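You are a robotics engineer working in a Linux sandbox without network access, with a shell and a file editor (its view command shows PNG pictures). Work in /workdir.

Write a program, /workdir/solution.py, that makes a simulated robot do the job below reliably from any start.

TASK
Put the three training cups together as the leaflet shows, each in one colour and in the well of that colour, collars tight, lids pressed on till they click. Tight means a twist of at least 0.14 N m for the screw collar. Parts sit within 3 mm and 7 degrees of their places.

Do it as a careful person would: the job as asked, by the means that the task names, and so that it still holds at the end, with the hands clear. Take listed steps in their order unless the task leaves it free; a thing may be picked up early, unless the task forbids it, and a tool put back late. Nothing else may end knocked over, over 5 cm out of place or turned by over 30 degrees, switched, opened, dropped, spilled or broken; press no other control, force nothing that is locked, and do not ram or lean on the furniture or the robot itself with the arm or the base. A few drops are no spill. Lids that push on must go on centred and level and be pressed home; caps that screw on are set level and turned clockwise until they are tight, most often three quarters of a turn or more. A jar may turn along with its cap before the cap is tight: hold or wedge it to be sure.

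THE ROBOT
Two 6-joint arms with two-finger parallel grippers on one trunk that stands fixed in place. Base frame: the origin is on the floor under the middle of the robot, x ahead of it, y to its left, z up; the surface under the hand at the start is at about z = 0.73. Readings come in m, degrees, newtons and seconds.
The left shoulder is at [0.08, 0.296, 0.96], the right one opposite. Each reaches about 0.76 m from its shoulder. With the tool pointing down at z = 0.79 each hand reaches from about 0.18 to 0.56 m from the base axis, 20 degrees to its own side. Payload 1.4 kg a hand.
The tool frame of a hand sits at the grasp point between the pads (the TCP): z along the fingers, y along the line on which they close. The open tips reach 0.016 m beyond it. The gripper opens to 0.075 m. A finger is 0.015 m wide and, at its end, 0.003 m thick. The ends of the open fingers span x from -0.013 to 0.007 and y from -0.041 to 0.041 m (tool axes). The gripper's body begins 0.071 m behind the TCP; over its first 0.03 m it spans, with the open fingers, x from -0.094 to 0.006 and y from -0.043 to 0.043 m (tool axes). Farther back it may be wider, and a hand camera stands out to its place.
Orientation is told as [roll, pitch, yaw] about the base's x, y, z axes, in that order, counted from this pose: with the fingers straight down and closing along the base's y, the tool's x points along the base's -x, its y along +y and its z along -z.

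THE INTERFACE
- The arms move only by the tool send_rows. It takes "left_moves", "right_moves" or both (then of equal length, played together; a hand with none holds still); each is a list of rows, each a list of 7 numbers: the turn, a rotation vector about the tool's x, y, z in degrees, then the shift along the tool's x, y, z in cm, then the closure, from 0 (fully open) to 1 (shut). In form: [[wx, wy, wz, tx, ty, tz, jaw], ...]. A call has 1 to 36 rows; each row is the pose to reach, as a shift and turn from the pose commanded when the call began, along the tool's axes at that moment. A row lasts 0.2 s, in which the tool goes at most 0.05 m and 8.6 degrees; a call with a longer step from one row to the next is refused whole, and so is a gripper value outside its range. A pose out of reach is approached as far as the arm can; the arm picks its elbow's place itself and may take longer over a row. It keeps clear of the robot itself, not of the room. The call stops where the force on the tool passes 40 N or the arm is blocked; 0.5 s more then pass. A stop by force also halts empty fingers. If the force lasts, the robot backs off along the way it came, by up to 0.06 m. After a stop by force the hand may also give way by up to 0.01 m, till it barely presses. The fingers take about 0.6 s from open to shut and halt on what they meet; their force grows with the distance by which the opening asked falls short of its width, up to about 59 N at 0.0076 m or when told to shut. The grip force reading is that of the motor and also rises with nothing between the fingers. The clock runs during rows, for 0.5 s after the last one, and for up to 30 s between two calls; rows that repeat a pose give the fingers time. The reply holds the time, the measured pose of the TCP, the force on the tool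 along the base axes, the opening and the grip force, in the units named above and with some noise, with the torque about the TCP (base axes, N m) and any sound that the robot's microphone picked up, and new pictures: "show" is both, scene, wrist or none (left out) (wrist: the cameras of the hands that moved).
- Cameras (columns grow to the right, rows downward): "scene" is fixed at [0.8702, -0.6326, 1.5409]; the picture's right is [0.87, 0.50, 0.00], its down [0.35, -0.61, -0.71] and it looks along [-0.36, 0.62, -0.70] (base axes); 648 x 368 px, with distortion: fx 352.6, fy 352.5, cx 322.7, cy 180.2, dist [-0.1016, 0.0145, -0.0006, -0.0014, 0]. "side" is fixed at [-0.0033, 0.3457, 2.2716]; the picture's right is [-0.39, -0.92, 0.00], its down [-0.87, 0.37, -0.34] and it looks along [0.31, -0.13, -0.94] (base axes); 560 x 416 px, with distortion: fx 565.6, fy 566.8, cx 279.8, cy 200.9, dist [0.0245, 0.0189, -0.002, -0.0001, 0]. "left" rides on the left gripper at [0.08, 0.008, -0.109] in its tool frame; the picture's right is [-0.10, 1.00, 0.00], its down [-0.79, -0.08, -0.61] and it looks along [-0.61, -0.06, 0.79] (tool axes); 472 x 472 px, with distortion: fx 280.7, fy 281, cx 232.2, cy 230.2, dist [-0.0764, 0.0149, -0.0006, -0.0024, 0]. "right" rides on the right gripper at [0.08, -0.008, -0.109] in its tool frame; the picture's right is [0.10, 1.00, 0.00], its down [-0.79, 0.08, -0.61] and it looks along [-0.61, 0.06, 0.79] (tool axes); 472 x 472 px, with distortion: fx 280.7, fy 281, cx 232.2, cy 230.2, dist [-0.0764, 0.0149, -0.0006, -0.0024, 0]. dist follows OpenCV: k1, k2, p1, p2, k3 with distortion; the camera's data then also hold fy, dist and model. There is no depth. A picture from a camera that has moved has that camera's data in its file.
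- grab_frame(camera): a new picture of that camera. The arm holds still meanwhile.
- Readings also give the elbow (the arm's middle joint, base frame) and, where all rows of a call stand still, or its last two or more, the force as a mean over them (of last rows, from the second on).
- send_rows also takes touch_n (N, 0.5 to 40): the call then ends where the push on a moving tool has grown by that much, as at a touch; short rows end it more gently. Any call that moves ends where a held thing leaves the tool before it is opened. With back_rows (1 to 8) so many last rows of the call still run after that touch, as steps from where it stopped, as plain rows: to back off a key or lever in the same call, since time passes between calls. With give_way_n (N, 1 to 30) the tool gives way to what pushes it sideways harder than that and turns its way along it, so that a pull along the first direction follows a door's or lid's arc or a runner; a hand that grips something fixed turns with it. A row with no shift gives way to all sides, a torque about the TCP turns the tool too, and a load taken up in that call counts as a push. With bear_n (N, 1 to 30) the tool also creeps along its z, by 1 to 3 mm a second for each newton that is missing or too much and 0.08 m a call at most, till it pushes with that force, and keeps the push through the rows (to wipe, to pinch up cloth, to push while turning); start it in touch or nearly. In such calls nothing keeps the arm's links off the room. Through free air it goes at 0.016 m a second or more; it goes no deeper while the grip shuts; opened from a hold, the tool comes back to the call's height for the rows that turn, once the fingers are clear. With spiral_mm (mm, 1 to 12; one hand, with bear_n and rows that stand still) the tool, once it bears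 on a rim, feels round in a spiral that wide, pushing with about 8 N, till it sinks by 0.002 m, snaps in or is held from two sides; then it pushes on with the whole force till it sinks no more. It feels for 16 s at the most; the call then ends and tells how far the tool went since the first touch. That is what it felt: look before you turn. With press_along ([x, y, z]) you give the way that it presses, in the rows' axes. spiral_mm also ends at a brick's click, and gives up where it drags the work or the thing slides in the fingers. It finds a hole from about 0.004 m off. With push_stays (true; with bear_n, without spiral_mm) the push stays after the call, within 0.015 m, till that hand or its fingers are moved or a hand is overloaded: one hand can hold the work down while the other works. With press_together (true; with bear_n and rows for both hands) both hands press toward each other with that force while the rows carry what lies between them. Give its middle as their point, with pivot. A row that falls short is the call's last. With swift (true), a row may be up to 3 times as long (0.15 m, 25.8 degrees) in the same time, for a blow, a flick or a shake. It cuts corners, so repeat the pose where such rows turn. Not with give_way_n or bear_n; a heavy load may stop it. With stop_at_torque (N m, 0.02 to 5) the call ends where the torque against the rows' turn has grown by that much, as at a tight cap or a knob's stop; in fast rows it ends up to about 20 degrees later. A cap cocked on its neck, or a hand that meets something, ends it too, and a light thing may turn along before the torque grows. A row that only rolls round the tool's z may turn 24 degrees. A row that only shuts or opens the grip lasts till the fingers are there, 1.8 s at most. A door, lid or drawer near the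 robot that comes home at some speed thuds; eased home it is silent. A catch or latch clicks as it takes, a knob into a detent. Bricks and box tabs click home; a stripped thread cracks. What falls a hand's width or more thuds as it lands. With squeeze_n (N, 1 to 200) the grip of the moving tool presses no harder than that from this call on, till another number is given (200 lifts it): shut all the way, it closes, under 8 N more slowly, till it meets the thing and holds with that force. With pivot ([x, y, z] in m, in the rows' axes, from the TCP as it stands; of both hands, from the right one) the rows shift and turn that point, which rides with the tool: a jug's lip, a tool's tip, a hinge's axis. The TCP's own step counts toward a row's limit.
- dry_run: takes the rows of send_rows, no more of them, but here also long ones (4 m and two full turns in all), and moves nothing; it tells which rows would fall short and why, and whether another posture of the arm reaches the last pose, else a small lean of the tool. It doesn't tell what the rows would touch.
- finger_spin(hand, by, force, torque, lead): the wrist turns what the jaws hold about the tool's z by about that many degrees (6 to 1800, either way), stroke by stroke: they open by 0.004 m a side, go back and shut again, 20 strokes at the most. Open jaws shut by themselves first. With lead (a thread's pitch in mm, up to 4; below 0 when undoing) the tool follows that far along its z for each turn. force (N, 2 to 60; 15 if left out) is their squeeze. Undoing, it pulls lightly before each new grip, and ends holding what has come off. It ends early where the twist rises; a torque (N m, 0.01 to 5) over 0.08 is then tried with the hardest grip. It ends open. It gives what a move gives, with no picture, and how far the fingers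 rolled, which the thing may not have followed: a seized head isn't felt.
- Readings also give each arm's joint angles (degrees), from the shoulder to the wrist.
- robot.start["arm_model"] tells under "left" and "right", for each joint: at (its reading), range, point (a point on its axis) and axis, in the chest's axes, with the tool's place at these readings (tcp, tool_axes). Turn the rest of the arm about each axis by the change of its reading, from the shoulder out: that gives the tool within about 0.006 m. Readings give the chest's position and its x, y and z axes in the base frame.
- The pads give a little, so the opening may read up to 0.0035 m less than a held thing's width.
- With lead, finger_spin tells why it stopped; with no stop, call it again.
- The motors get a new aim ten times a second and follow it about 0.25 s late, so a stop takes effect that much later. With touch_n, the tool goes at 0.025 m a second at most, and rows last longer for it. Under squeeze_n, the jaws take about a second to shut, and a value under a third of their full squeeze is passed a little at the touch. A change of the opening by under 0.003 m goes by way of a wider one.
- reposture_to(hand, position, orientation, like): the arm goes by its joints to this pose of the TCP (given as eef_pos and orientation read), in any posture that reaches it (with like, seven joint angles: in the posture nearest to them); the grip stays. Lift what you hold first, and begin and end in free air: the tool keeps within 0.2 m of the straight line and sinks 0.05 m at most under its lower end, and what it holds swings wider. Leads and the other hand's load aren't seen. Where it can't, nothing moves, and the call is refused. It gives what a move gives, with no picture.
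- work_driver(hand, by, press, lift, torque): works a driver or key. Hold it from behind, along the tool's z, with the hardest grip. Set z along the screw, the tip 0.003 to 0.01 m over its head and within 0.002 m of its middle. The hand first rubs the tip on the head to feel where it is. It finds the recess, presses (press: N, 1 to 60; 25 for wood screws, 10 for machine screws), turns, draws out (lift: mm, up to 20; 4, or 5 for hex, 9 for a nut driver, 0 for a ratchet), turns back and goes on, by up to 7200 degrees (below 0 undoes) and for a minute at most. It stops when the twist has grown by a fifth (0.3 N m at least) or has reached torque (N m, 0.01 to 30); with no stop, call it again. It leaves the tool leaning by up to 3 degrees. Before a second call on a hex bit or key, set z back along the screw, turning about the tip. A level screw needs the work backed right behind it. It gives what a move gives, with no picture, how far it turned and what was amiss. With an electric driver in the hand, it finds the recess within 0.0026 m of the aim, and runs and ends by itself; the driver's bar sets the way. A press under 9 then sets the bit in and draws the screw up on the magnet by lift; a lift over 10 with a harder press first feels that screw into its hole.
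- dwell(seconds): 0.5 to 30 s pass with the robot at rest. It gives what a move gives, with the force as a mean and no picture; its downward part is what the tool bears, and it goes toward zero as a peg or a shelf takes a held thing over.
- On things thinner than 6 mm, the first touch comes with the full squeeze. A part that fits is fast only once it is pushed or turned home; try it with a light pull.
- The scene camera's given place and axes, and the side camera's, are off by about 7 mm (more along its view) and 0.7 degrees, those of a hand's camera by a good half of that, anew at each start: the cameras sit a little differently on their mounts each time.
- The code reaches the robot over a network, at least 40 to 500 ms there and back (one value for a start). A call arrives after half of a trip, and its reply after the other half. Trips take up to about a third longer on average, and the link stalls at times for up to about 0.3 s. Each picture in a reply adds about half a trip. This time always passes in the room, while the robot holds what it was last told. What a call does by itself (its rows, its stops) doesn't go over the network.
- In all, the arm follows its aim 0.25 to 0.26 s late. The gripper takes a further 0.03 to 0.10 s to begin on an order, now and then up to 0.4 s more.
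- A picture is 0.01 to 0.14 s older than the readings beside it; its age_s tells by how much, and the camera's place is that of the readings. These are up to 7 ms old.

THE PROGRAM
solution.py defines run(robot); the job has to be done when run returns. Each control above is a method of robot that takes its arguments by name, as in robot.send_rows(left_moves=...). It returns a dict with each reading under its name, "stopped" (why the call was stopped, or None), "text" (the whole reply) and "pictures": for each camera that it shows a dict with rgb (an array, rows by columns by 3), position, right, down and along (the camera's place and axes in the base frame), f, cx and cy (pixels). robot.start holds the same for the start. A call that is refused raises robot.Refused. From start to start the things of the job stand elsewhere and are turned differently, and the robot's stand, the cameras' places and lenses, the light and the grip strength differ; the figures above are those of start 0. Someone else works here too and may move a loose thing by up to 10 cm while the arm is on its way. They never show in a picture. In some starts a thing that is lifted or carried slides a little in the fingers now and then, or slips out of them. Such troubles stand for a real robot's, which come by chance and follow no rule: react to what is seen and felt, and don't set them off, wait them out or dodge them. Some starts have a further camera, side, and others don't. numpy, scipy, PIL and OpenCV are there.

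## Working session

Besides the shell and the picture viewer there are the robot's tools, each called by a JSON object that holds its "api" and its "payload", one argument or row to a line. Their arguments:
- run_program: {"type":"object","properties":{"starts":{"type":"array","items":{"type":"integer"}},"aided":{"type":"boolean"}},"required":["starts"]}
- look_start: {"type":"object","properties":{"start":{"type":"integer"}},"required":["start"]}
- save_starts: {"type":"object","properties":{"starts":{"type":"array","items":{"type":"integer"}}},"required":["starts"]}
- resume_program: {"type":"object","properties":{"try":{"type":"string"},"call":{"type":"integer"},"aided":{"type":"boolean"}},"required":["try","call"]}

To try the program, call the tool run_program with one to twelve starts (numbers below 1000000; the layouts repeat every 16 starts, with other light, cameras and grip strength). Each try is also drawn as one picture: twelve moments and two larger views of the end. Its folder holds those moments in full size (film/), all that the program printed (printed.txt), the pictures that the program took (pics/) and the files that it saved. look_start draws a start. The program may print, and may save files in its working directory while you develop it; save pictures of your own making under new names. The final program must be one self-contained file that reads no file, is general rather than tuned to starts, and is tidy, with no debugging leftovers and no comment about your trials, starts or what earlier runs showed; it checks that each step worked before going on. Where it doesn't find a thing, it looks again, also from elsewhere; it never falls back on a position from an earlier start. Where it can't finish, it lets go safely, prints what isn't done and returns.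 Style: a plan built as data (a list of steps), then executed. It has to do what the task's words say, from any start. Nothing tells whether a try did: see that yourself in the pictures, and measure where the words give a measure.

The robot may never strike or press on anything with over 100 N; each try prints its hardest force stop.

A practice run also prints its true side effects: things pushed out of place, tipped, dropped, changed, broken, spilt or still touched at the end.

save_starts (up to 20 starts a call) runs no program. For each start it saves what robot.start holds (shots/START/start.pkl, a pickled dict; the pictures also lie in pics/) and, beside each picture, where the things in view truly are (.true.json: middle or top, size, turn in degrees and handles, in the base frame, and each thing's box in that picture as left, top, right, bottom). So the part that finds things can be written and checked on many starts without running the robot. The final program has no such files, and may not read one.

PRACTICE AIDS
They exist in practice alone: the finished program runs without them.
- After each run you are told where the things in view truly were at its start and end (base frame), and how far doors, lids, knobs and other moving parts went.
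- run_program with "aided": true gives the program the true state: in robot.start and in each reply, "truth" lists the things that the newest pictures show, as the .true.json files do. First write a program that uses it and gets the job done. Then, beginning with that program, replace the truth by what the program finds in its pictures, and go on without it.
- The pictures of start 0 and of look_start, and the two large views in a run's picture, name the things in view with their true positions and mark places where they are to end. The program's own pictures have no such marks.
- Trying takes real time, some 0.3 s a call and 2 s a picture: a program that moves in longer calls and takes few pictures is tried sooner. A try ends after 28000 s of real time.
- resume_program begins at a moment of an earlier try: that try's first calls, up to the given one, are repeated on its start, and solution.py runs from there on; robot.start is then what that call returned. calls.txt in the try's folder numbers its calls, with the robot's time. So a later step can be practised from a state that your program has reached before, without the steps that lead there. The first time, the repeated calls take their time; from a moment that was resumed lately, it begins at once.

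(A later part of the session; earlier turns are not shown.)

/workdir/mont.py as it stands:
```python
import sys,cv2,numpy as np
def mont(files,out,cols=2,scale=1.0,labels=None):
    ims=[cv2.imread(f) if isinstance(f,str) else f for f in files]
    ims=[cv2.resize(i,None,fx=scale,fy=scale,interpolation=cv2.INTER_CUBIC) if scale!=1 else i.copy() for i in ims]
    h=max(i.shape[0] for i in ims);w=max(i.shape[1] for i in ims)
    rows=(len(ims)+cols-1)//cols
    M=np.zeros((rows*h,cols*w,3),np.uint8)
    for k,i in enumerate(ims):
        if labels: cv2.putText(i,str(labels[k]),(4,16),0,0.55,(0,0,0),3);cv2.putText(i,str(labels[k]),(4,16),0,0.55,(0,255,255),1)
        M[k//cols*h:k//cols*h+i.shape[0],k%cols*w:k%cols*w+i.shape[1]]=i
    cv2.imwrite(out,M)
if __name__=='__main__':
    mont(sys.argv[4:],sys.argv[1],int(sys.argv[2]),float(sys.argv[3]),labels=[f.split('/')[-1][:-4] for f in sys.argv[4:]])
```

View /workdir/v/a.png

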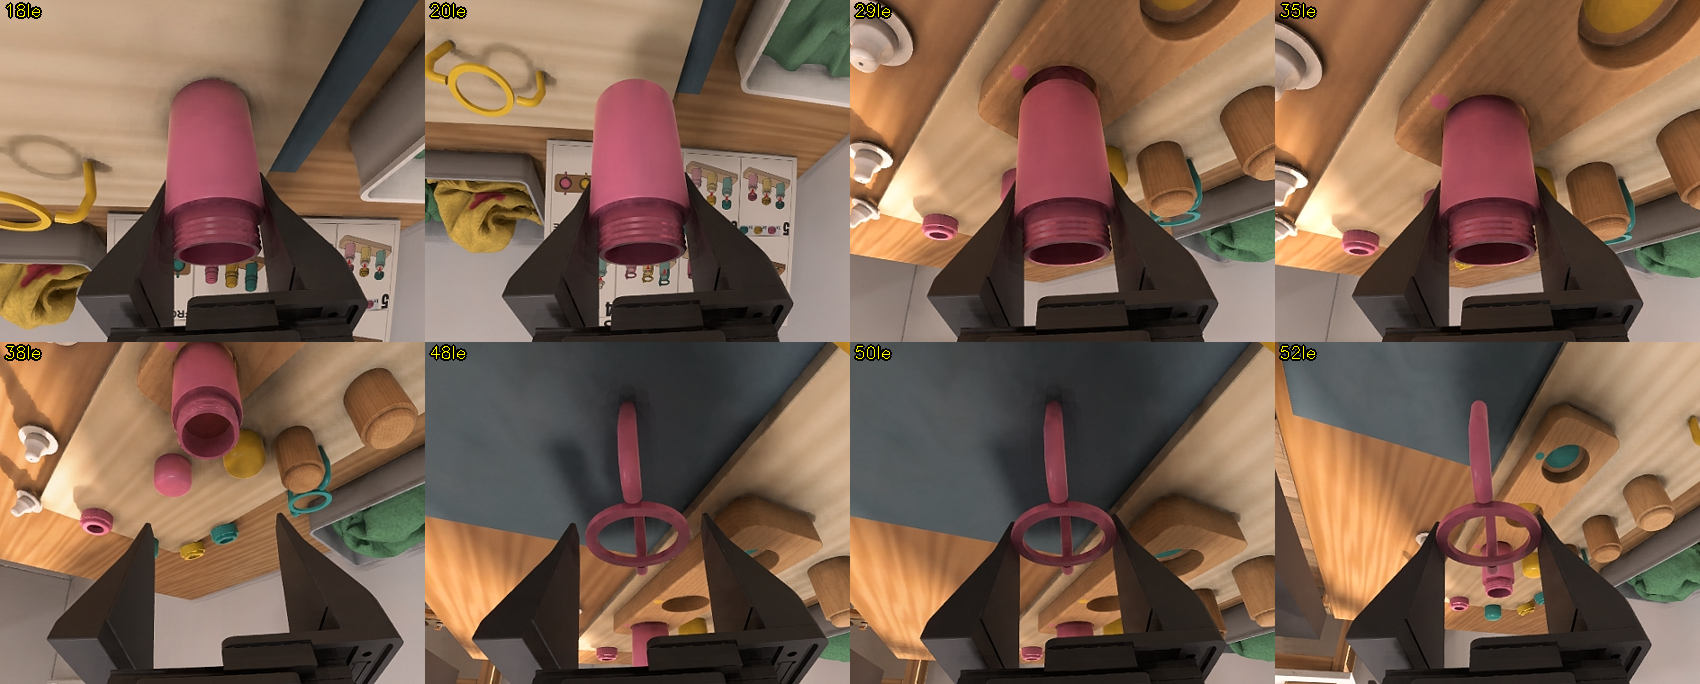

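```bash
cd /workdir; ls; ls dev runs; cat solution.py
```

```text
G.pkl
arm_start0_left.pkl
arm_start0_right.pkl
arm_start10_left.pkl
arm_start10_right.pkl
arm_start13_left.pkl
arm_start13_right.pkl
arm_start3_left.pkl
arm_start3_right.pkl
cams.pkl
dev
dt_004_start0_left.pkl
dt_004_start0_right.pkl
dt_004_start10_left.pkl
dt_004_start10_right.pkl
dt_004_start13_left.pkl
dt_004_start13_right.pkl
dt_004_start3_left.pkl
dt_004_start3_right.pkl
fing.pkl
kin0.py
lp.py
mont.py
pics
runs
shots
solution.py
start0
t1.py
t2.py
t3.py
t4.py
t5.py
t6.py
t7.py
tr.py
v
dev:
__pycache__
geo.py
k.py
vis0.py
x.py
y.py

runs:
002_start3
003_start0
004_start0
004_start10
004_start13
004_start3
005_start0
006_start0
007_start0
import sys,os
sys.path.insert(0,'/workdir/dev')
from y import *
def run(robot):
    rb=Log(robot);f=open('out.txt','w')
    try:
        L=CA(rb,'left',0,f);R=CA(rb,'right',0,f)
        W=np.array([.455,-.055,.748])
        c=np.array([.532,.405,.741]);G=T(tool(12,25),c+[0,0,.066])
        L.to(up(G,.12));L.settle(up(G,.05),'pre');L.to(G,'at',v=.015);L.settle(G,'at');L.grip(1,'grip',squeeze_n=15);L.see('cup',c)
        L.to(up(G,.14),'lift');p=L.see('cup',c);print(np.round(inv(L.true())@[*p,1],4),file=f)
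        hold=inv(L.true())@[*p,1]
        Rm=tool(-42,25);P=T(Rm,W+[0,0,.049]-Rm@hold[:3])
        L.to(up(P,.14));L.to(up(P,.05));L.settle(up(P,.030),'above');L.see('cup',W)
        for i in range(5): L.rel([0,0,-.008],'down',v=.004)
        L.see('cup',W);L.grip(0,'open');L.rel([0,0,.12],'up');L.see('cup',W)
        c=np.array([.342,.166,.786]);G=T(tool(-153+90,20),c)
        L.to(up(G,.12));L.settle(up(G,.03),'pre');L.settle(G,'at');L.see('ring',c);L.grip(1,'grip',squeeze_n=15);L.see('ring',c)
        L.to(up(G,.14),'lift');p=L.see('ring',c)
    finally: rb.save()
```

```bash
cd /workdir; cat dev/k.py; cat dev/x.py; cat dev/y.py
```

```text
import numpy as np, pickle, math
from scipy.spatial.transform import Rotation as Ro
R0=np.diag([-1.,1,-1])
def rv(v): return Ro.from_rotvec(v).as_matrix()
def vr(R): return Ro.from_matrix(R).as_rotvec()
def Rx(a): c,s=math.cos(a),math.sin(a); return np.array([[1,0,0],[0,c,-s],[0,s,c]])
def Ry(a): c,s=math.cos(a),math.sin(a); return np.array([[c,0,s],[0,1,0],[-s,0,c]])
def Rz(a): c,s=math.cos(a),math.sin(a); return np.array([[c,-s,0],[s,c,0],[0,0,1]])
D=math.pi/180
def T(R,p):
    M=np.eye(4);M[:3,:3]=R;M[:3,3]=p;return M
def inv(M): return T(M[:3,:3].T,-M[:3,:3].T@M[:3,3])
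def tool(yaw,pitch,side=0): return Rz(yaw*D)@Ry(-pitch*D)@Rx(side*D)@R0
def readpose(r,h): return T(Ro.from_euler('xyz',r[h+'_orientation'],degrees=True).as_matrix()@R0,r[h+'_eef_pos'])
SG={'left':1,'right':-1}
LIM=np.array([[-148,148],[-88,118],[2,175],[-88,88],[2,178],[-118,118]])
LF=math.hypot(.245,.06);AF=math.atan2(.06,.245)
def fk(h,q,L=(0.074,0.1663,0.044)):
    s=SG[h];q=np.radians(q)
    R=Rz(-s*q[0]);p=np.array([.06,.3*s,.96])+R@[.02,0,0]
    R=R@Ry(q[1]);p=p+R@[0,0,.264]
    R=R@Ry(q[2]-math.pi/2);p=p+R@[.245,0,.06]
    R=R@Ry(q[3]-math.pi/2);p=p+R@[0,0,-L[0]]
    R=R@Rx(s*(q[4]-math.pi/2))@Rz(s*q[5]);p=p+R@[-L[2],0,-L[1]]
    return T(R@R0,p)
def ik(h,M,L=(0.074,0.1663,0.044)):
    s=SG[h];R=M[:3,:3]@R0
    W=M[:3,3]-R@[-L[2],0,-L[1]]-[.06,.3*s,.96]
    a=math.atan2(W[1],W[0]);Q=Rz(-a)@R
    x=math.asin(-Q[1,2]);ph=math.atan2(Q[0,2],Q[2,2]);z=math.atan2(Q[1,0],Q[1,1])
    r=math.hypot(W[0],W[1])-.02+L[0]*math.sin(ph);u=W[2]+L[0]*math.cos(ph)
    d=math.hypot(r,u);c=(d*d-.264**2-LF**2)/(2*.264*LF)
    e=math.acos(max(-1,min(1,c)))
    q2=math.atan2(r,u)-math.atan2(LF*math.sin(e),.264+LF*math.cos(e))
    q3=e+AF
    q4=ph-q2-q3+math.pi
    return np.degrees([-s*a,q2,q3,q4,s*x+math.pi/2,s*z]),d
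def ok(h,M,dmax=.505,m=3):
    q,d=ik(h,M)
    return d<dmax and (q>LIM[:,0]+m).all() and (q<LIM[:,1]-m).all()
from k import *
import time,os
class Log:
    def __init__(s,robot):
        s.r=robot;s.start=robot.start;s.L=[('start',{},s.strip(robot.start))];s.last=robot.start;s.Refused=robot.Refused
    def strip(s,r): return dict(r)
    def __getattr__(s,n):
        f=getattr(s.r,n)
        def g(**k):
            r=f(**k);s.L.append((n,k,s.strip(r)))
            if 'left_eef_pos' in r: s.last=r
            return r
        return g
    def save(s): pickle.dump(s.L,open('log.pkl','wb'))
class Arm:
    def __init__(s,rb,h):
        s.rb=rb;s.h=h;s.cmd=readpose(rb.start,h);s.jaw=0
    def read(s): return readpose(s.rb.last,s.h)
    def rows(s,M,v=.03,w=6,jaw=None,hold=0):
        if jaw is not None:s.jaw=jaw
        Dl=inv(s.cmd)@M;r=vr(Dl[:3,:3])/D;t=Dl[:3,3]
        n=max(1,math.ceil(np.linalg.norm(r)/w),math.ceil(np.linalg.norm(t)/v))
        return [[*map(float,r*min(1,i/n)),*map(float,t*100*min(1,i/n)),s.jaw] for i in range(1,n+1+hold)]
    def go(s,M,v=.03,w=6,jaw=None,hold=0,**k):
        r=s.rb.send_rows(**{s.h+'_moves':s.rows(M,v,w,jaw,hold)},**k);s.cmd=M.copy();return r
    def err(s,M=None):
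        M=s.cmd if M is None else M;X=s.read()
        return np.round((X-M)[:3,3]*1000,1),np.round(vr(X[:3,:3]@M[:3,:3].T)/D,2),np.round(ik(s.h,X)[0]-ik(s.h,M)[0],2)
from x import *
from vis0 import twist,app,unit
import re
def links(h,q):
    s=SG[h];q=np.radians(q);A=[];P=[]
    R=Rz(-s*q[0]);p=np.array([.06,.3*s,.96]);A.append([0,0,-s]);P.append(p);p=p+R@[.02,0,0]
    A.append(R[:,1]);P.append(p);R=R@Ry(q[1]);p=p+R@[0,0,.264]
    A.append(R[:,1]);P.append(p);R=R@Ry(q[2]-math.pi/2);p=p+R@[.245,0,.06]
    A.append(R[:,1]);P.append(p);R=R@Ry(q[3]-math.pi/2);p=p+R@[0,0,-.074]
    A.append(s*R[:,0]);P.append(p);R=R@Rx(s*(q[4]-math.pi/2));A.append(s*R[:,2]);P.append(p)
    return np.array(A,float),np.array(P)
def model(h,X,x):
    q=ik(h,X)[0];A,P=links(h,q);dq=x[6:12].copy();com=X[:3,3]-X[:3,2]*.13
    tq=lambda j,p:np.cross(p-P[j],[0,0,-1])@A[j]
    dq[1]+=x[12]*(tq(1,P[2])*.6+tq(1,P[3])*.5+tq(1,com)*.5)/1.6;dq[2]+=x[13]*(tq(2,P[3])*.5+tq(2,com)*.5);dq[3]+=x[14]*tq(3,com);dq[4]+=x[15]*tq(4,com)
    E=np.eye(4)
    for j in range(6):
        R=rv(A[j]*dq[j]);E=E@T(R,P[j]-R@P[j])
    return T(np.eye(3),P[0])@twist(x[16:22])@T(np.eye(3),-P[0])@E@X@twist(x[:6])
def up(M,d): return T(np.eye(3),[0,0,d])@M
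def fmt(a): return '['+' '.join('%.1f'%v for v in a)+']'
class CA(Arm):
    def __init__(s,rb,h,start,f):
        super().__init__(rb,h);s.f=f;s.x=pickle.load(open(f'/workdir/arm_start{start}_{h}.pkl','rb'))
        d=pickle.load(open(f'/workdir/shots/{start}/start.pkl','rb'));p=d['pictures'][h]
        U,_,Vt=np.linalg.svd(np.c_[p['right'],p['down'],p['along']]);C=inv(readpose(d,h))@T(U@Vt,p['position'])
        s.C=C@twist(pickle.load(open('/workdir/fing.pkl','rb'))[1][start,h])@inv(C)
        s.jaw=0 if rb.start[h+'_gripper_width']>.07 else 1
    def true(s,X=None): return model(s.h,s.read() if X is None else X,s.x)@s.C
    def need(s,M):
        X=M.copy()
        for i in range(4): X=X@inv(s.true(X))@M
        return X
    def say(s,tag,r):
        h=s.h;X=s.true();ex=[l for l in r['text'].split('\n') if not re.match(r'(left_|right_|chest|time_s|(left|right) joints allow)',l)]
        print(len(s.rb.L)-1,tag,h[0],fmt(X[:3,3]*1000),'c-r',fmt((s.cmd-s.read())[:3,3]*1000),'F',fmt(r[h+'_contact_force']),'T',r[h+'_wrist_torque'],'w%.1f g%.0f'%(r[h+'_gripper_width']*1000,r[h+'_grip_force']),r['stopped'] or '',*ex,file=s.f,flush=True)
    def to(s,M,tag='',**k):
        r=s.go(s.need(M),**k)
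        if tag or r['stopped']: s.say(tag,r)
        if r['stopped'] or 'out of reach' in r['text']: s.cmd=s.read()
        return r
    def send(s,Ms,**k):
        rows=[]
        for M in Ms:
            Dl=inv(s.cmd)@M;rows.append([*map(float,vr(Dl[:3,:3])/D),*map(float,Dl[:3,3]*100),s.jaw])
        r=s.rb.send_rows(**{s.h+'_moves':rows},**k);s.cmd=Ms[-1].copy();return r
    def dither(s,n=12,a=1,**k):
        q=ik(s.h,s.cmd)[0];B=inv(fk(s.h,q))@s.cmd
        return s.send([fk(s.h,q+a*(-1)**i*(1-i/n)*np.array([.6,1.4,-1.2,1,.9,.8]))@B for i in range(n+1)],**k)
    def settle(s,M,tag='',tol=.001,**k):
        X=s.need(M);s.go(X);r=s.dither()
        for i in range(4):
            e=X@inv(s.read())
            if np.linalg.norm((X-s.read())[:3,3])<tol: break
            Y=s.read();s.go(T(rv(.7*vr(X[:3,:3]@Y[:3,:3].T))@s.cmd[:3,:3],s.cmd[:3,3]+.7*(X-Y)[:3,3]));r=s.dither()
        s.say(tag+' settled%d'%i+fmt((s.true()-M)[:3,3]*1000),r)
    def rel(s,d,tag='',**k):
        r=s.go(T(np.eye(3),d)@s.cmd,**k)
        if tag or r['stopped']: s.say(tag,r)
        if r['stopped']: s.cmd=s.read()
        return r
    def grip(s,j,tag='',**k):
        r=s.go(s.cmd,jaw=j,hold=1,**k);s.say(tag,r);return r
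    def see(s,name,near,cam=None):
        r=s.rb.grab_frame(camera=cam or s.h);c=[t for t in r['truth'] if name in t['name']];t=min(c,key=lambda t:np.linalg.norm(np.array(t['centre'])[:2]-near[:2]))
        print('   ',[(t['name'][-5:],t['centre'],t['yaw'],t['tilt']) for t in r['truth'] if np.linalg.norm(np.array(t['centre'])[:2]-near[:2])<.04],file=s.f,flush=True);return np.array(t['centre'])
```

```bash
cd /workdir; cat dev/vis0.py; cat dev/geo.py; cat lp.py; cat tr.py
```

```text
from k import *
import cv2
MM=1e-3
def unit(v): return v/(np.linalg.norm(v,axis=-1,keepdims=True)+1e-12)
def app(M,X): return X@M[:3,:3].T+M[:3,3]
def twist(x): return T(rv(x[3:]),x[:3])
class Shape:
    def __init__(s,profile,handle=None,tube=0,closed=False):
        P=s.P=np.array(profile,float)*MM
        d=np.roll(P,-1,0)-P;s.N=unit(np.c_[d[:,1],-d[:,0]])
        s.grid=np.zeros((520,160),np.uint8)
        cv2.fillPoly(s.grid,[np.round((P+[0,.01])*4000*16).astype(np.int32)],1,shift=4)
        s.grid[:,0]=s.grid[:,1]
        ph=(np.arange(56)+.5)*2*np.pi/56;e=np.c_[np.cos(ph),np.sin(ph),0*ph];z=np.array([0,0,1.])
        X=[];A=[];B=[];Tn=[];K=[]
        for i,(r,h) in enumerate(P):
            a,b=s.N[i-1],s.N[i]
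            if r<1e-3: continue
            X.append(r*e+h*z);A.append(a[0]*e+a[1]*z);B.append(b[0]*e+b[1]*z);Tn.append(np.cross(z,e))
            K.append(np.tile([a[0]*b[1]-a[1]*b[0]>0,a@b<.5],(len(e),1)))
        s.X,s.A,s.B,s.Tn,K=map(np.concatenate,(X,A,B,Tn,K));s.convex,s.sharp=K.T
        S=[]
        for i in range(len(P)):
            n=int(np.linalg.norm(d[i])/.00297+.7)
            if abs(s.N[i,0])>.2 and P[i,0]+d[i,0]/2>1e-3 and s.N[i,0]>0:
                S+=[[*(P[i]+d[i]*(k+.5)/n),*s.N[i],g] for k in range(n) for g in (1,-1)]
        s.S=np.array(S);s.tube=tube*MM;s.H=np.zeros((0,3));s.Ht=np.zeros((0,3))
        if handle is not None:
            Hh=np.array(handle,float)*MM;H=[];Ht=[]
            for g in (1,-1):
                for a,b in zip(Hh,Hh[1:]):
                    n=int(np.linalg.norm(b-a)/.00297+.7)
                    for k in range(n):
                        p=a+(b-a)*(k+.5)/n;H.append([0,g*p[0],p[1]]);Ht.append([0,g*(b-a)[0],(b-a)[1]])
            s.H=np.array(H);s.Ht=unit(np.array(Ht))
            s.hg=np.full((200,160),255,np.uint8)
            cv2.polylines(s.hg,[np.round((Hh+[0,.08])*2000).astype(np.int32)],False,0)
            s.hg=cv2.distanceTransform(s.hg,cv2.DIST_L2,5)/2000
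        al=np.r_[s.X,s.H];s.c=np.array([0,0,(al[:,2].max()+al[:,2].min())/2]);s.rad=np.linalg.norm(al-s.c,axis=1).max()+s.tube
    def inside(s,X):
        r=np.minimum((np.hypot(X[...,0],X[...,1])*4000+.5).astype(int),159);z=np.clip(((X[...,2]+.01)*4000+.5).astype(int),0,519)
        o=s.grid[z,r]>0
        if s.tube:
            d=s.hg[np.clip(((X[...,2]+.08)*2000+.5).astype(int),0,199),np.minimum((np.abs(X[...,1])*2000+.5).astype(int),159)]
            o|=d*d+X[...,0]**2<(s.tube-.0004)**2
        return o
    def cand(s,C):
        V=C-s.X;fa=(V*s.A).sum(1)>0;fb=(V*s.B).sum(1)>0
        sil=s.convex&(fa!=fb);v1=sil|(s.sharp&fa&fb)
        r,h,nr,nz,g=s.S.T
        c=(r-nz*(C[2]-h)/nr)/max(math.hypot(C[0],C[1]),1e-6)
        ph=math.atan2(C[1],C[0])+g*np.arccos(np.clip(c,-1,1));co,si=np.cos(ph),np.sin(ph)
        X2=np.c_[r*co,r*si,h];N2=np.c_[nr*co,nr*si,nz];T2=np.c_[-nz*co,-nz*si,nr]
        n=unit(np.cross(s.Ht,C-s.H))
        X=np.r_[s.X,X2,s.H+s.tube*n,s.H-s.tube*n];N=np.r_[unit(s.A+s.B),N2,n,-n];Tn=np.r_[s.Tn,T2,s.Ht,s.Ht]
        k=np.ones(len(X)-len(s.X),bool)
        return X,Tn,N,np.r_[v1,np.abs(c)<1,np.ones(2*len(n),bool)],np.r_[sil,k]
class Holder:
    def __init__(s,well=27.5,depth=17,disc=21,dot=6,dx=35,top=27,hw=42,hl=145,cr=15,pitch=100):
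        s.w,s.d,s.top,s.hw,s.hl,s.cr,s.pitch=[v*MM for v in (well,depth,top,hw,hl,cr,pitch)]
        X=[];N=[];Tn=[];K=[]
        def circle(x,y,z,r,n,k,g=1):
            ph=(np.arange(n)+.5)*2*np.pi/n;e=np.c_[np.cos(ph),np.sin(ph),0*ph]
            X.append(r*e*MM+np.array([x,y,z])*MM);N.append(g*e);Tn.append(np.cross([0,0,1],e));K.extend([k]*n)
        for i in range(3):
            y=pitch*(1-i)
            circle(0,y,top,well,48,3,-1);circle(0,y,top-depth+.1,disc,40,i);circle(-dx,y,top+.1,dot,16,i)
        for g in (1,-1):
            y=np.linspace(-hl+cr,hl-cr,50);X.append(np.c_[0*y+g*hw,y,0*y+top]*MM);N.append(np.tile([g,0,0],(50,1)));Tn.append(np.tile([0,1,0],(50,1)));K.extend([4]*50)
            x=np.linspace(-hw+cr,hw-cr,12);X.append(np.c_[x,0*x+g*hl,0*x+top]*MM);N.append(np.tile([0,g,0],(12,1)));Tn.append(np.tile([1,0,0],(12,1)));K.extend([4]*12)
        s.X,s.N,s.Tn=map(np.concatenate,(X,N,Tn));s.K=np.array(K);s.c=np.array([0,0,.0135]);s.rad=.152
    def inside(s,X):
        x,y,z=X[...,0],X[...,1],X[...,2]
        yy=y-np.clip(np.round(y/s.pitch),-1,1)*s.pitch
        return (np.abs(x)<s.hw)&(np.abs(y)<s.hl)&(z>0)&(z<s.top)&~((x*x+yy*yy<s.w**2)&(z>s.top-s.d))
    def cand(s,C):
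        o=np.ones(len(s.X),bool);return s.X,s.Tn,s.N,o,s.K<3
def hits(shape,O,V,far=1.):
    b=((shape.c-O)*V).sum(1);q=shape.rad**2-((shape.c-O)**2).sum(1)+b*b
    h=np.sqrt(np.maximum(q,0));t0=np.maximum(b-h,.0008);t1=np.minimum(b+h,far)
    m=(q>0)&(t1>t0);o=np.zeros(len(O),bool)
    if m.any():
        t=t0[m,None]+(t1-t0)[m,None]*np.linspace(0,1,64)**1.3
        o[m]=shape.inside(O[m,None]+t[...,None]*V[m,None]).any(1)
    return o
def sg(x): return 1/(1+np.exp(-np.clip(x,-30,30)))
class View:
    def __init__(s,p):
        s.rgb=p['rgb'].astype(np.float32);s.h,s.w=s.rgb.shape[:2]
        s.K=np.array([[p['f'],0,p['cx']],[0,p.get('fy',p['f']),p['cy']],[0,0,1]]);s.dist=np.array(p.get('dist',np.zeros(5)),float)
        U,_,Vt=np.linalg.svd(np.c_[p['right'],p['down'],p['along']]);s.nom=T(U@Vt,p['position']);s.M=s.nom.copy();s.f=p['f']
        R,G,B=cv2.GaussianBlur(s.rgb,(0,0),.6).transpose(2,0,1)
        s.cls=np.dstack([sg(((np.minimum(G,B*1.15)-R)/(np.maximum(G,B)+20)-.28)/.04),
            sg(((G-B)/(G+20)-.52)/.04)*sg((G/(R+1)-.6)/.02)*sg((R-G)/6),
            sg(((B-G)/(R+20)-.02)/.015)*sg(((R-G)/(R+20)-.15)/.03),
            sg((.2-(R-B)/(R+10))/.03)*sg((G-110)/10)]).astype(np.float32)
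        s.block=np.zeros((s.h,s.w),np.uint8)
    def px(s,Xc):
        z=np.maximum(Xc[:,2],1e-3);x=np.clip(Xc[:,0]/z,-1.6,1.6);y=np.clip(Xc[:,1]/z,-1.6,1.6);k1,k2,p1,p2,k3=s.dist;r=x*x+y*y;g=1+r*(k1+r*(k2+r*k3))
        return np.c_[s.K[0,0]*(x*g+2*p1*x*y+p2*(r+2*x*x))+s.K[0,2],s.K[1,1]*(y*g+p1*(r+2*y*y)+2*p2*x*y)+s.K[1,2]]
    def rays(s,U):
        u=cv2.undistortPointsIter(np.asarray(U,float).reshape(-1,1,2),s.K,s.dist,None,None,(3,20,1e-7)).reshape(-1,2)
        return np.c_[u,np.ones(len(u))]
def contour(v,shape,M,others=()):
    Mc=inv(v.M)@M;C=inv(Mc)[:3,3]
    X,Tn,N,ok_,sil=shape.cand(C);i=np.flatnonzero(ok_)
    Xc=app(Mc,X[i]);U=v.px(Xc)
    m=(Xc[:,2]>.03)&(U>3).all(1)&(U[:,0]<v.w-4)&(U[:,1]<v.h-4)
    m[m]=v.block[U[m,1].astype(int),U[m,0].astype(int)]==0
    i=i[m];X,Tn,N,sil,U=X[i],Tn[i],N[i],sil[i],U[m]
    V=unit(C-X);o=unit(np.cross(Tn,V));o*=np.sign((o*N).sum(1))[:,None]
    m=~hits(shape,X+.0005*o+.0003*N+.0005*V,V)
    for sh,Mo in others:
        Q=inv(Mo)@M
        for k in (-.001,.001): m[m]&=~hits(sh,app(Q,X[m]+k*o[m]),V[m]@Q[:3,:3].T,np.linalg.norm(C))
    i,X,Tn,o,sil,U,V=[a[m] for a in (i,X,Tn,o,sil,U,V)]
    if not isinstance(shape,Holder): sil=sil&~hits(shape,X+.0012*o,-V)
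    t=unit(v.px(app(Mc,X+Tn*1e-4))-U);n=np.c_[t[:,1],-t[:,0]];n*=np.sign((n*(v.px(app(Mc,X+o*1e-4))-U)).sum(1))[:,None]
    return i,X,U,n,sil
def sample(im,P): return cv2.remap(im,P[...,0].astype(np.float32),P[...,1].astype(np.float32),cv2.INTER_LINEAR,borderMode=cv2.BORDER_REPLICATE)
def edges(v,shape,M,col,k,others=()):
    i,X,U,n,sil=contour(v,shape,M,others)
    if len(i)<6: return None
    s=np.arange(-k-2,k+2.01,.5);P=U[:,None]+s[:,None]*n[:,None];t=np.c_[n[:,1],-n[:,0]][:,None]
    c=(sample(v.rgb,P)+sample(v.rgb,P+t)+sample(v.rgb,P-t))/3
    d=c[:,2:]-c[:,:-2];d=d-.45*d.mean(2,keepdims=True);g=np.linalg.norm(d,axis=2);g=g[:,2:-2]+.5*(g[:,1:-3]+g[:,3:-1]);g/=2
    F=sample(v.cls,P);cc=np.minimum(shape.K[i],3) if isinstance(shape,Holder) else np.full(len(i),col)
    F=F[np.arange(len(i)),:,cc];fi,fo=F[:,:-8],F[:,8:];gm=g[:,1:-1]
    w=np.where(sil[:,None],np.clip(fi-fo,0,1)+.1*(col==3),np.minimum(fi,fo))
    if isinstance(shape,Holder): w[~sil]=1
    peak=(gm>=g[:,:-2])&(gm>g[:,2:])
    sc=np.sqrt(gm)*w*peak*np.exp(-.5*(s[4:-4]/k)**2);j=sc.argmax(1);r=np.arange(len(i))
    a,b,cg=g[r,j],g[r,j+1],g[r,j+2];off=s[4:-4][j]+.5*np.clip(.5*(a-cg)/np.minimum(a-2*b+cg,-1e-6),-.5,.5)
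    W=np.minimum(w[r,j]*1.5,1)*b*b/(b*b+36)*peak[r,j]*np.where(sil,1,.5)
    E=U+off[:,None]*n;e=v.rays(E);tt=unit(v.rays(E+t[:,0])-e);nn=np.c_[-tt[:,1],tt[:,0]]
    return dict(i=i,X=X,e=e[:,:2],n=nn*v.f,w=W,off=off,U=U,E=E,sil=sil)
def resid(o,Mc,X=None):
    Y=app(Mc,o['X'] if X is None else X);u=Y[:,:2]/Y[:,2:];r=((u-o['e'])*o['n']).sum(1)
    g=np.c_[o['n'],-(u*o['n']).sum(1)]/Y[:,2:]
    return r,np.c_[g,np.cross(Y,g)]
def draw(v,obs,sc=2):
    im=cv2.resize(v.rgb.astype(np.uint8)[...,::-1],None,fx=sc,fy=sc,interpolation=cv2.INTER_CUBIC)
    for o in obs:
        for u,s in zip(o['U'],o['sil']): cv2.circle(im,tuple(np.round(((u+.5)*sc-.5)*8).astype(int)),6,(255,0,0) if s else (0,255,0),-1,cv2.LINE_AA,3)
    return im
from vis0 import *
G0=dict(cup=dict(rb=26,zs=78,rn=21.5,h=98,ri=19,cb=2.,zs2=79.),ring=dict(ro=28.5,ri=22.5,t=5,y0=30,z0=2,y1=46,z1=0,y2=52,z2=-12,y3=52,z3=-35,y4=46,z4=-51,tube=4),
 collar=dict(r=26.5,zs=17,r2=22,h=25,ri=12.5),lid=dict(r=25,h=35,c=9,r0=25),spout=dict(r=21,z0=0.5,z1=3,rb=12,zb=13,rn=6.5,zn=21,h=38,rt=6.),
 holder=dict(well=27.5,depth=17,disc=21,dot=6,dx=35,top=27,hw=42,hl=145,pitch=100),peg=dict(r=26,zs=55,rn=21,h=62))
def mk(k,g):
    class o: pass
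    o.__dict__;p=type('p',(),g)
    if k=='cup': return Shape([(0,0),(p.rb-p.cb,0),(p.rb,p.cb),(p.rb,p.zs),(p.rn,p.zs2),(p.rn,p.h),(p.ri,p.h),(p.ri,3),(0,3)])
    if k=='ring': return Shape([(p.ri,0),(p.ro,0),(p.ro,p.t),(p.ri,p.t)],[(p.y0,p.z0),(p.y1,p.z1),(p.y2,p.z2),(p.y3,p.z3),(p.y4,p.z4)],p.tube)
    if k=='collar': return Shape([(22,0),(p.r,0),(p.r,p.zs),(p.r2,p.zs),(p.r2,p.h),(p.ri,p.h),(p.ri,p.zs),(22,p.zs-.5)])
    if k=='lid': return Shape([(0,0),(p.r0,0)]+[(p.r-p.c+p.c*math.cos(a),p.h-p.c+p.c*math.sin(a)) for a in np.linspace(0,np.pi/2,5)]+[(0,p.h)])
    if k=='spout': return Shape([(0,0),(16,0),(16,p.z0),(p.r,p.z0),(p.r,p.z1),(p.rb,p.z1),(p.rb,p.zb),(p.rn,p.zn),(p.rt,p.h-3),(p.rt-3,p.h),(0,p.h)])
    if k=='peg': return Shape([(0,0),(p.r,0),(p.r,p.zs),(p.rn,p.zs),(p.rn,p.h),(0,p.h)])
    return Holder(**g)
KIND={'training cup':'cup','handle ring':'ring','drinking spout':'spout','screw collar':'collar','cup lid':'lid','cup holder':'holder'}
MID={'cup':.049,'ring':-.0245,'spout':.019,'collar':.0125,'lid':.0175,'holder':.0135}
import sys,pickle,glob,numpy as np,cv2
from mont import mont
def load(run):
    d=glob.glob(f'runs/{run}*')[0] if '/' not in run else run
    return pickle.load(open(d+'/log.pkl','rb'))
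def pics(L,cam=None):
    return [(i,c,p) for i,(n,k,r) in enumerate(L) for c,p in r.get('pictures',{}).items() if cam is None or c in cam]
if __name__=='__main__':
    # lp.py run cams calls cols scale [crop x0,y0,x1,y1]
    L=load(sys.argv[1]);P=pics(L,sys.argv[2].split(','))
    a=sys.argv[3]
    if '-' in a: lo,hi=map(int,a.split('-'));P=[p for p in P if lo<=p[0]<=hi]
    elif a!='all': P=[p for p in P if p[0] in map(int,a.split(','))]
    b=list(map(int,sys.argv[6].split(','))) if len(sys.argv)>6 else [0,0,999,999]
    import os
    if os.path.exists('v/a.png'): os.remove('v/a.png')
    mont([np.ascontiguousarray(p['rgb'][b[1]:b[3],b[0]:b[2],::-1]) for _,_,p in P],'v/a.png',int(sys.argv[4]),float(sys.argv[5]),labels=[f'{i}{c[0:2]}' for i,c,_ in P])
import json,glob,pickle
def truth(s):
    T={}
    for f in glob.glob(f'shots/{s}/pics/*.true.json'):
        for t in json.load(open(f))['things']:
            T[(t['name'],tuple(t['centre']))]=t
    return sorted(T.values(),key=lambda t:t['name'])
if __name__=='__main__':
  for s in range(16):
    d=pickle.load(open(f'shots/{s}/start.pkl','rb'))
    print('==',s,d['left_eef_pos'],d['right_eef_pos'],d['chest position'],d['chest axes'][0],[c for c in ('scene','side') if c in d or c in d.get('pictures',{})], d['pictures']['scene']['position'])
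    l={}
    for t in truth(s):
        l.setdefault(t['name'],[]).append('(%.3f %.3f %.3f y%d t%d)'%(*t['centre'],t['yaw'],t['tilt']))
    for k,v in l.items(): print('  ',k[:14].ljust(14),*v)
```

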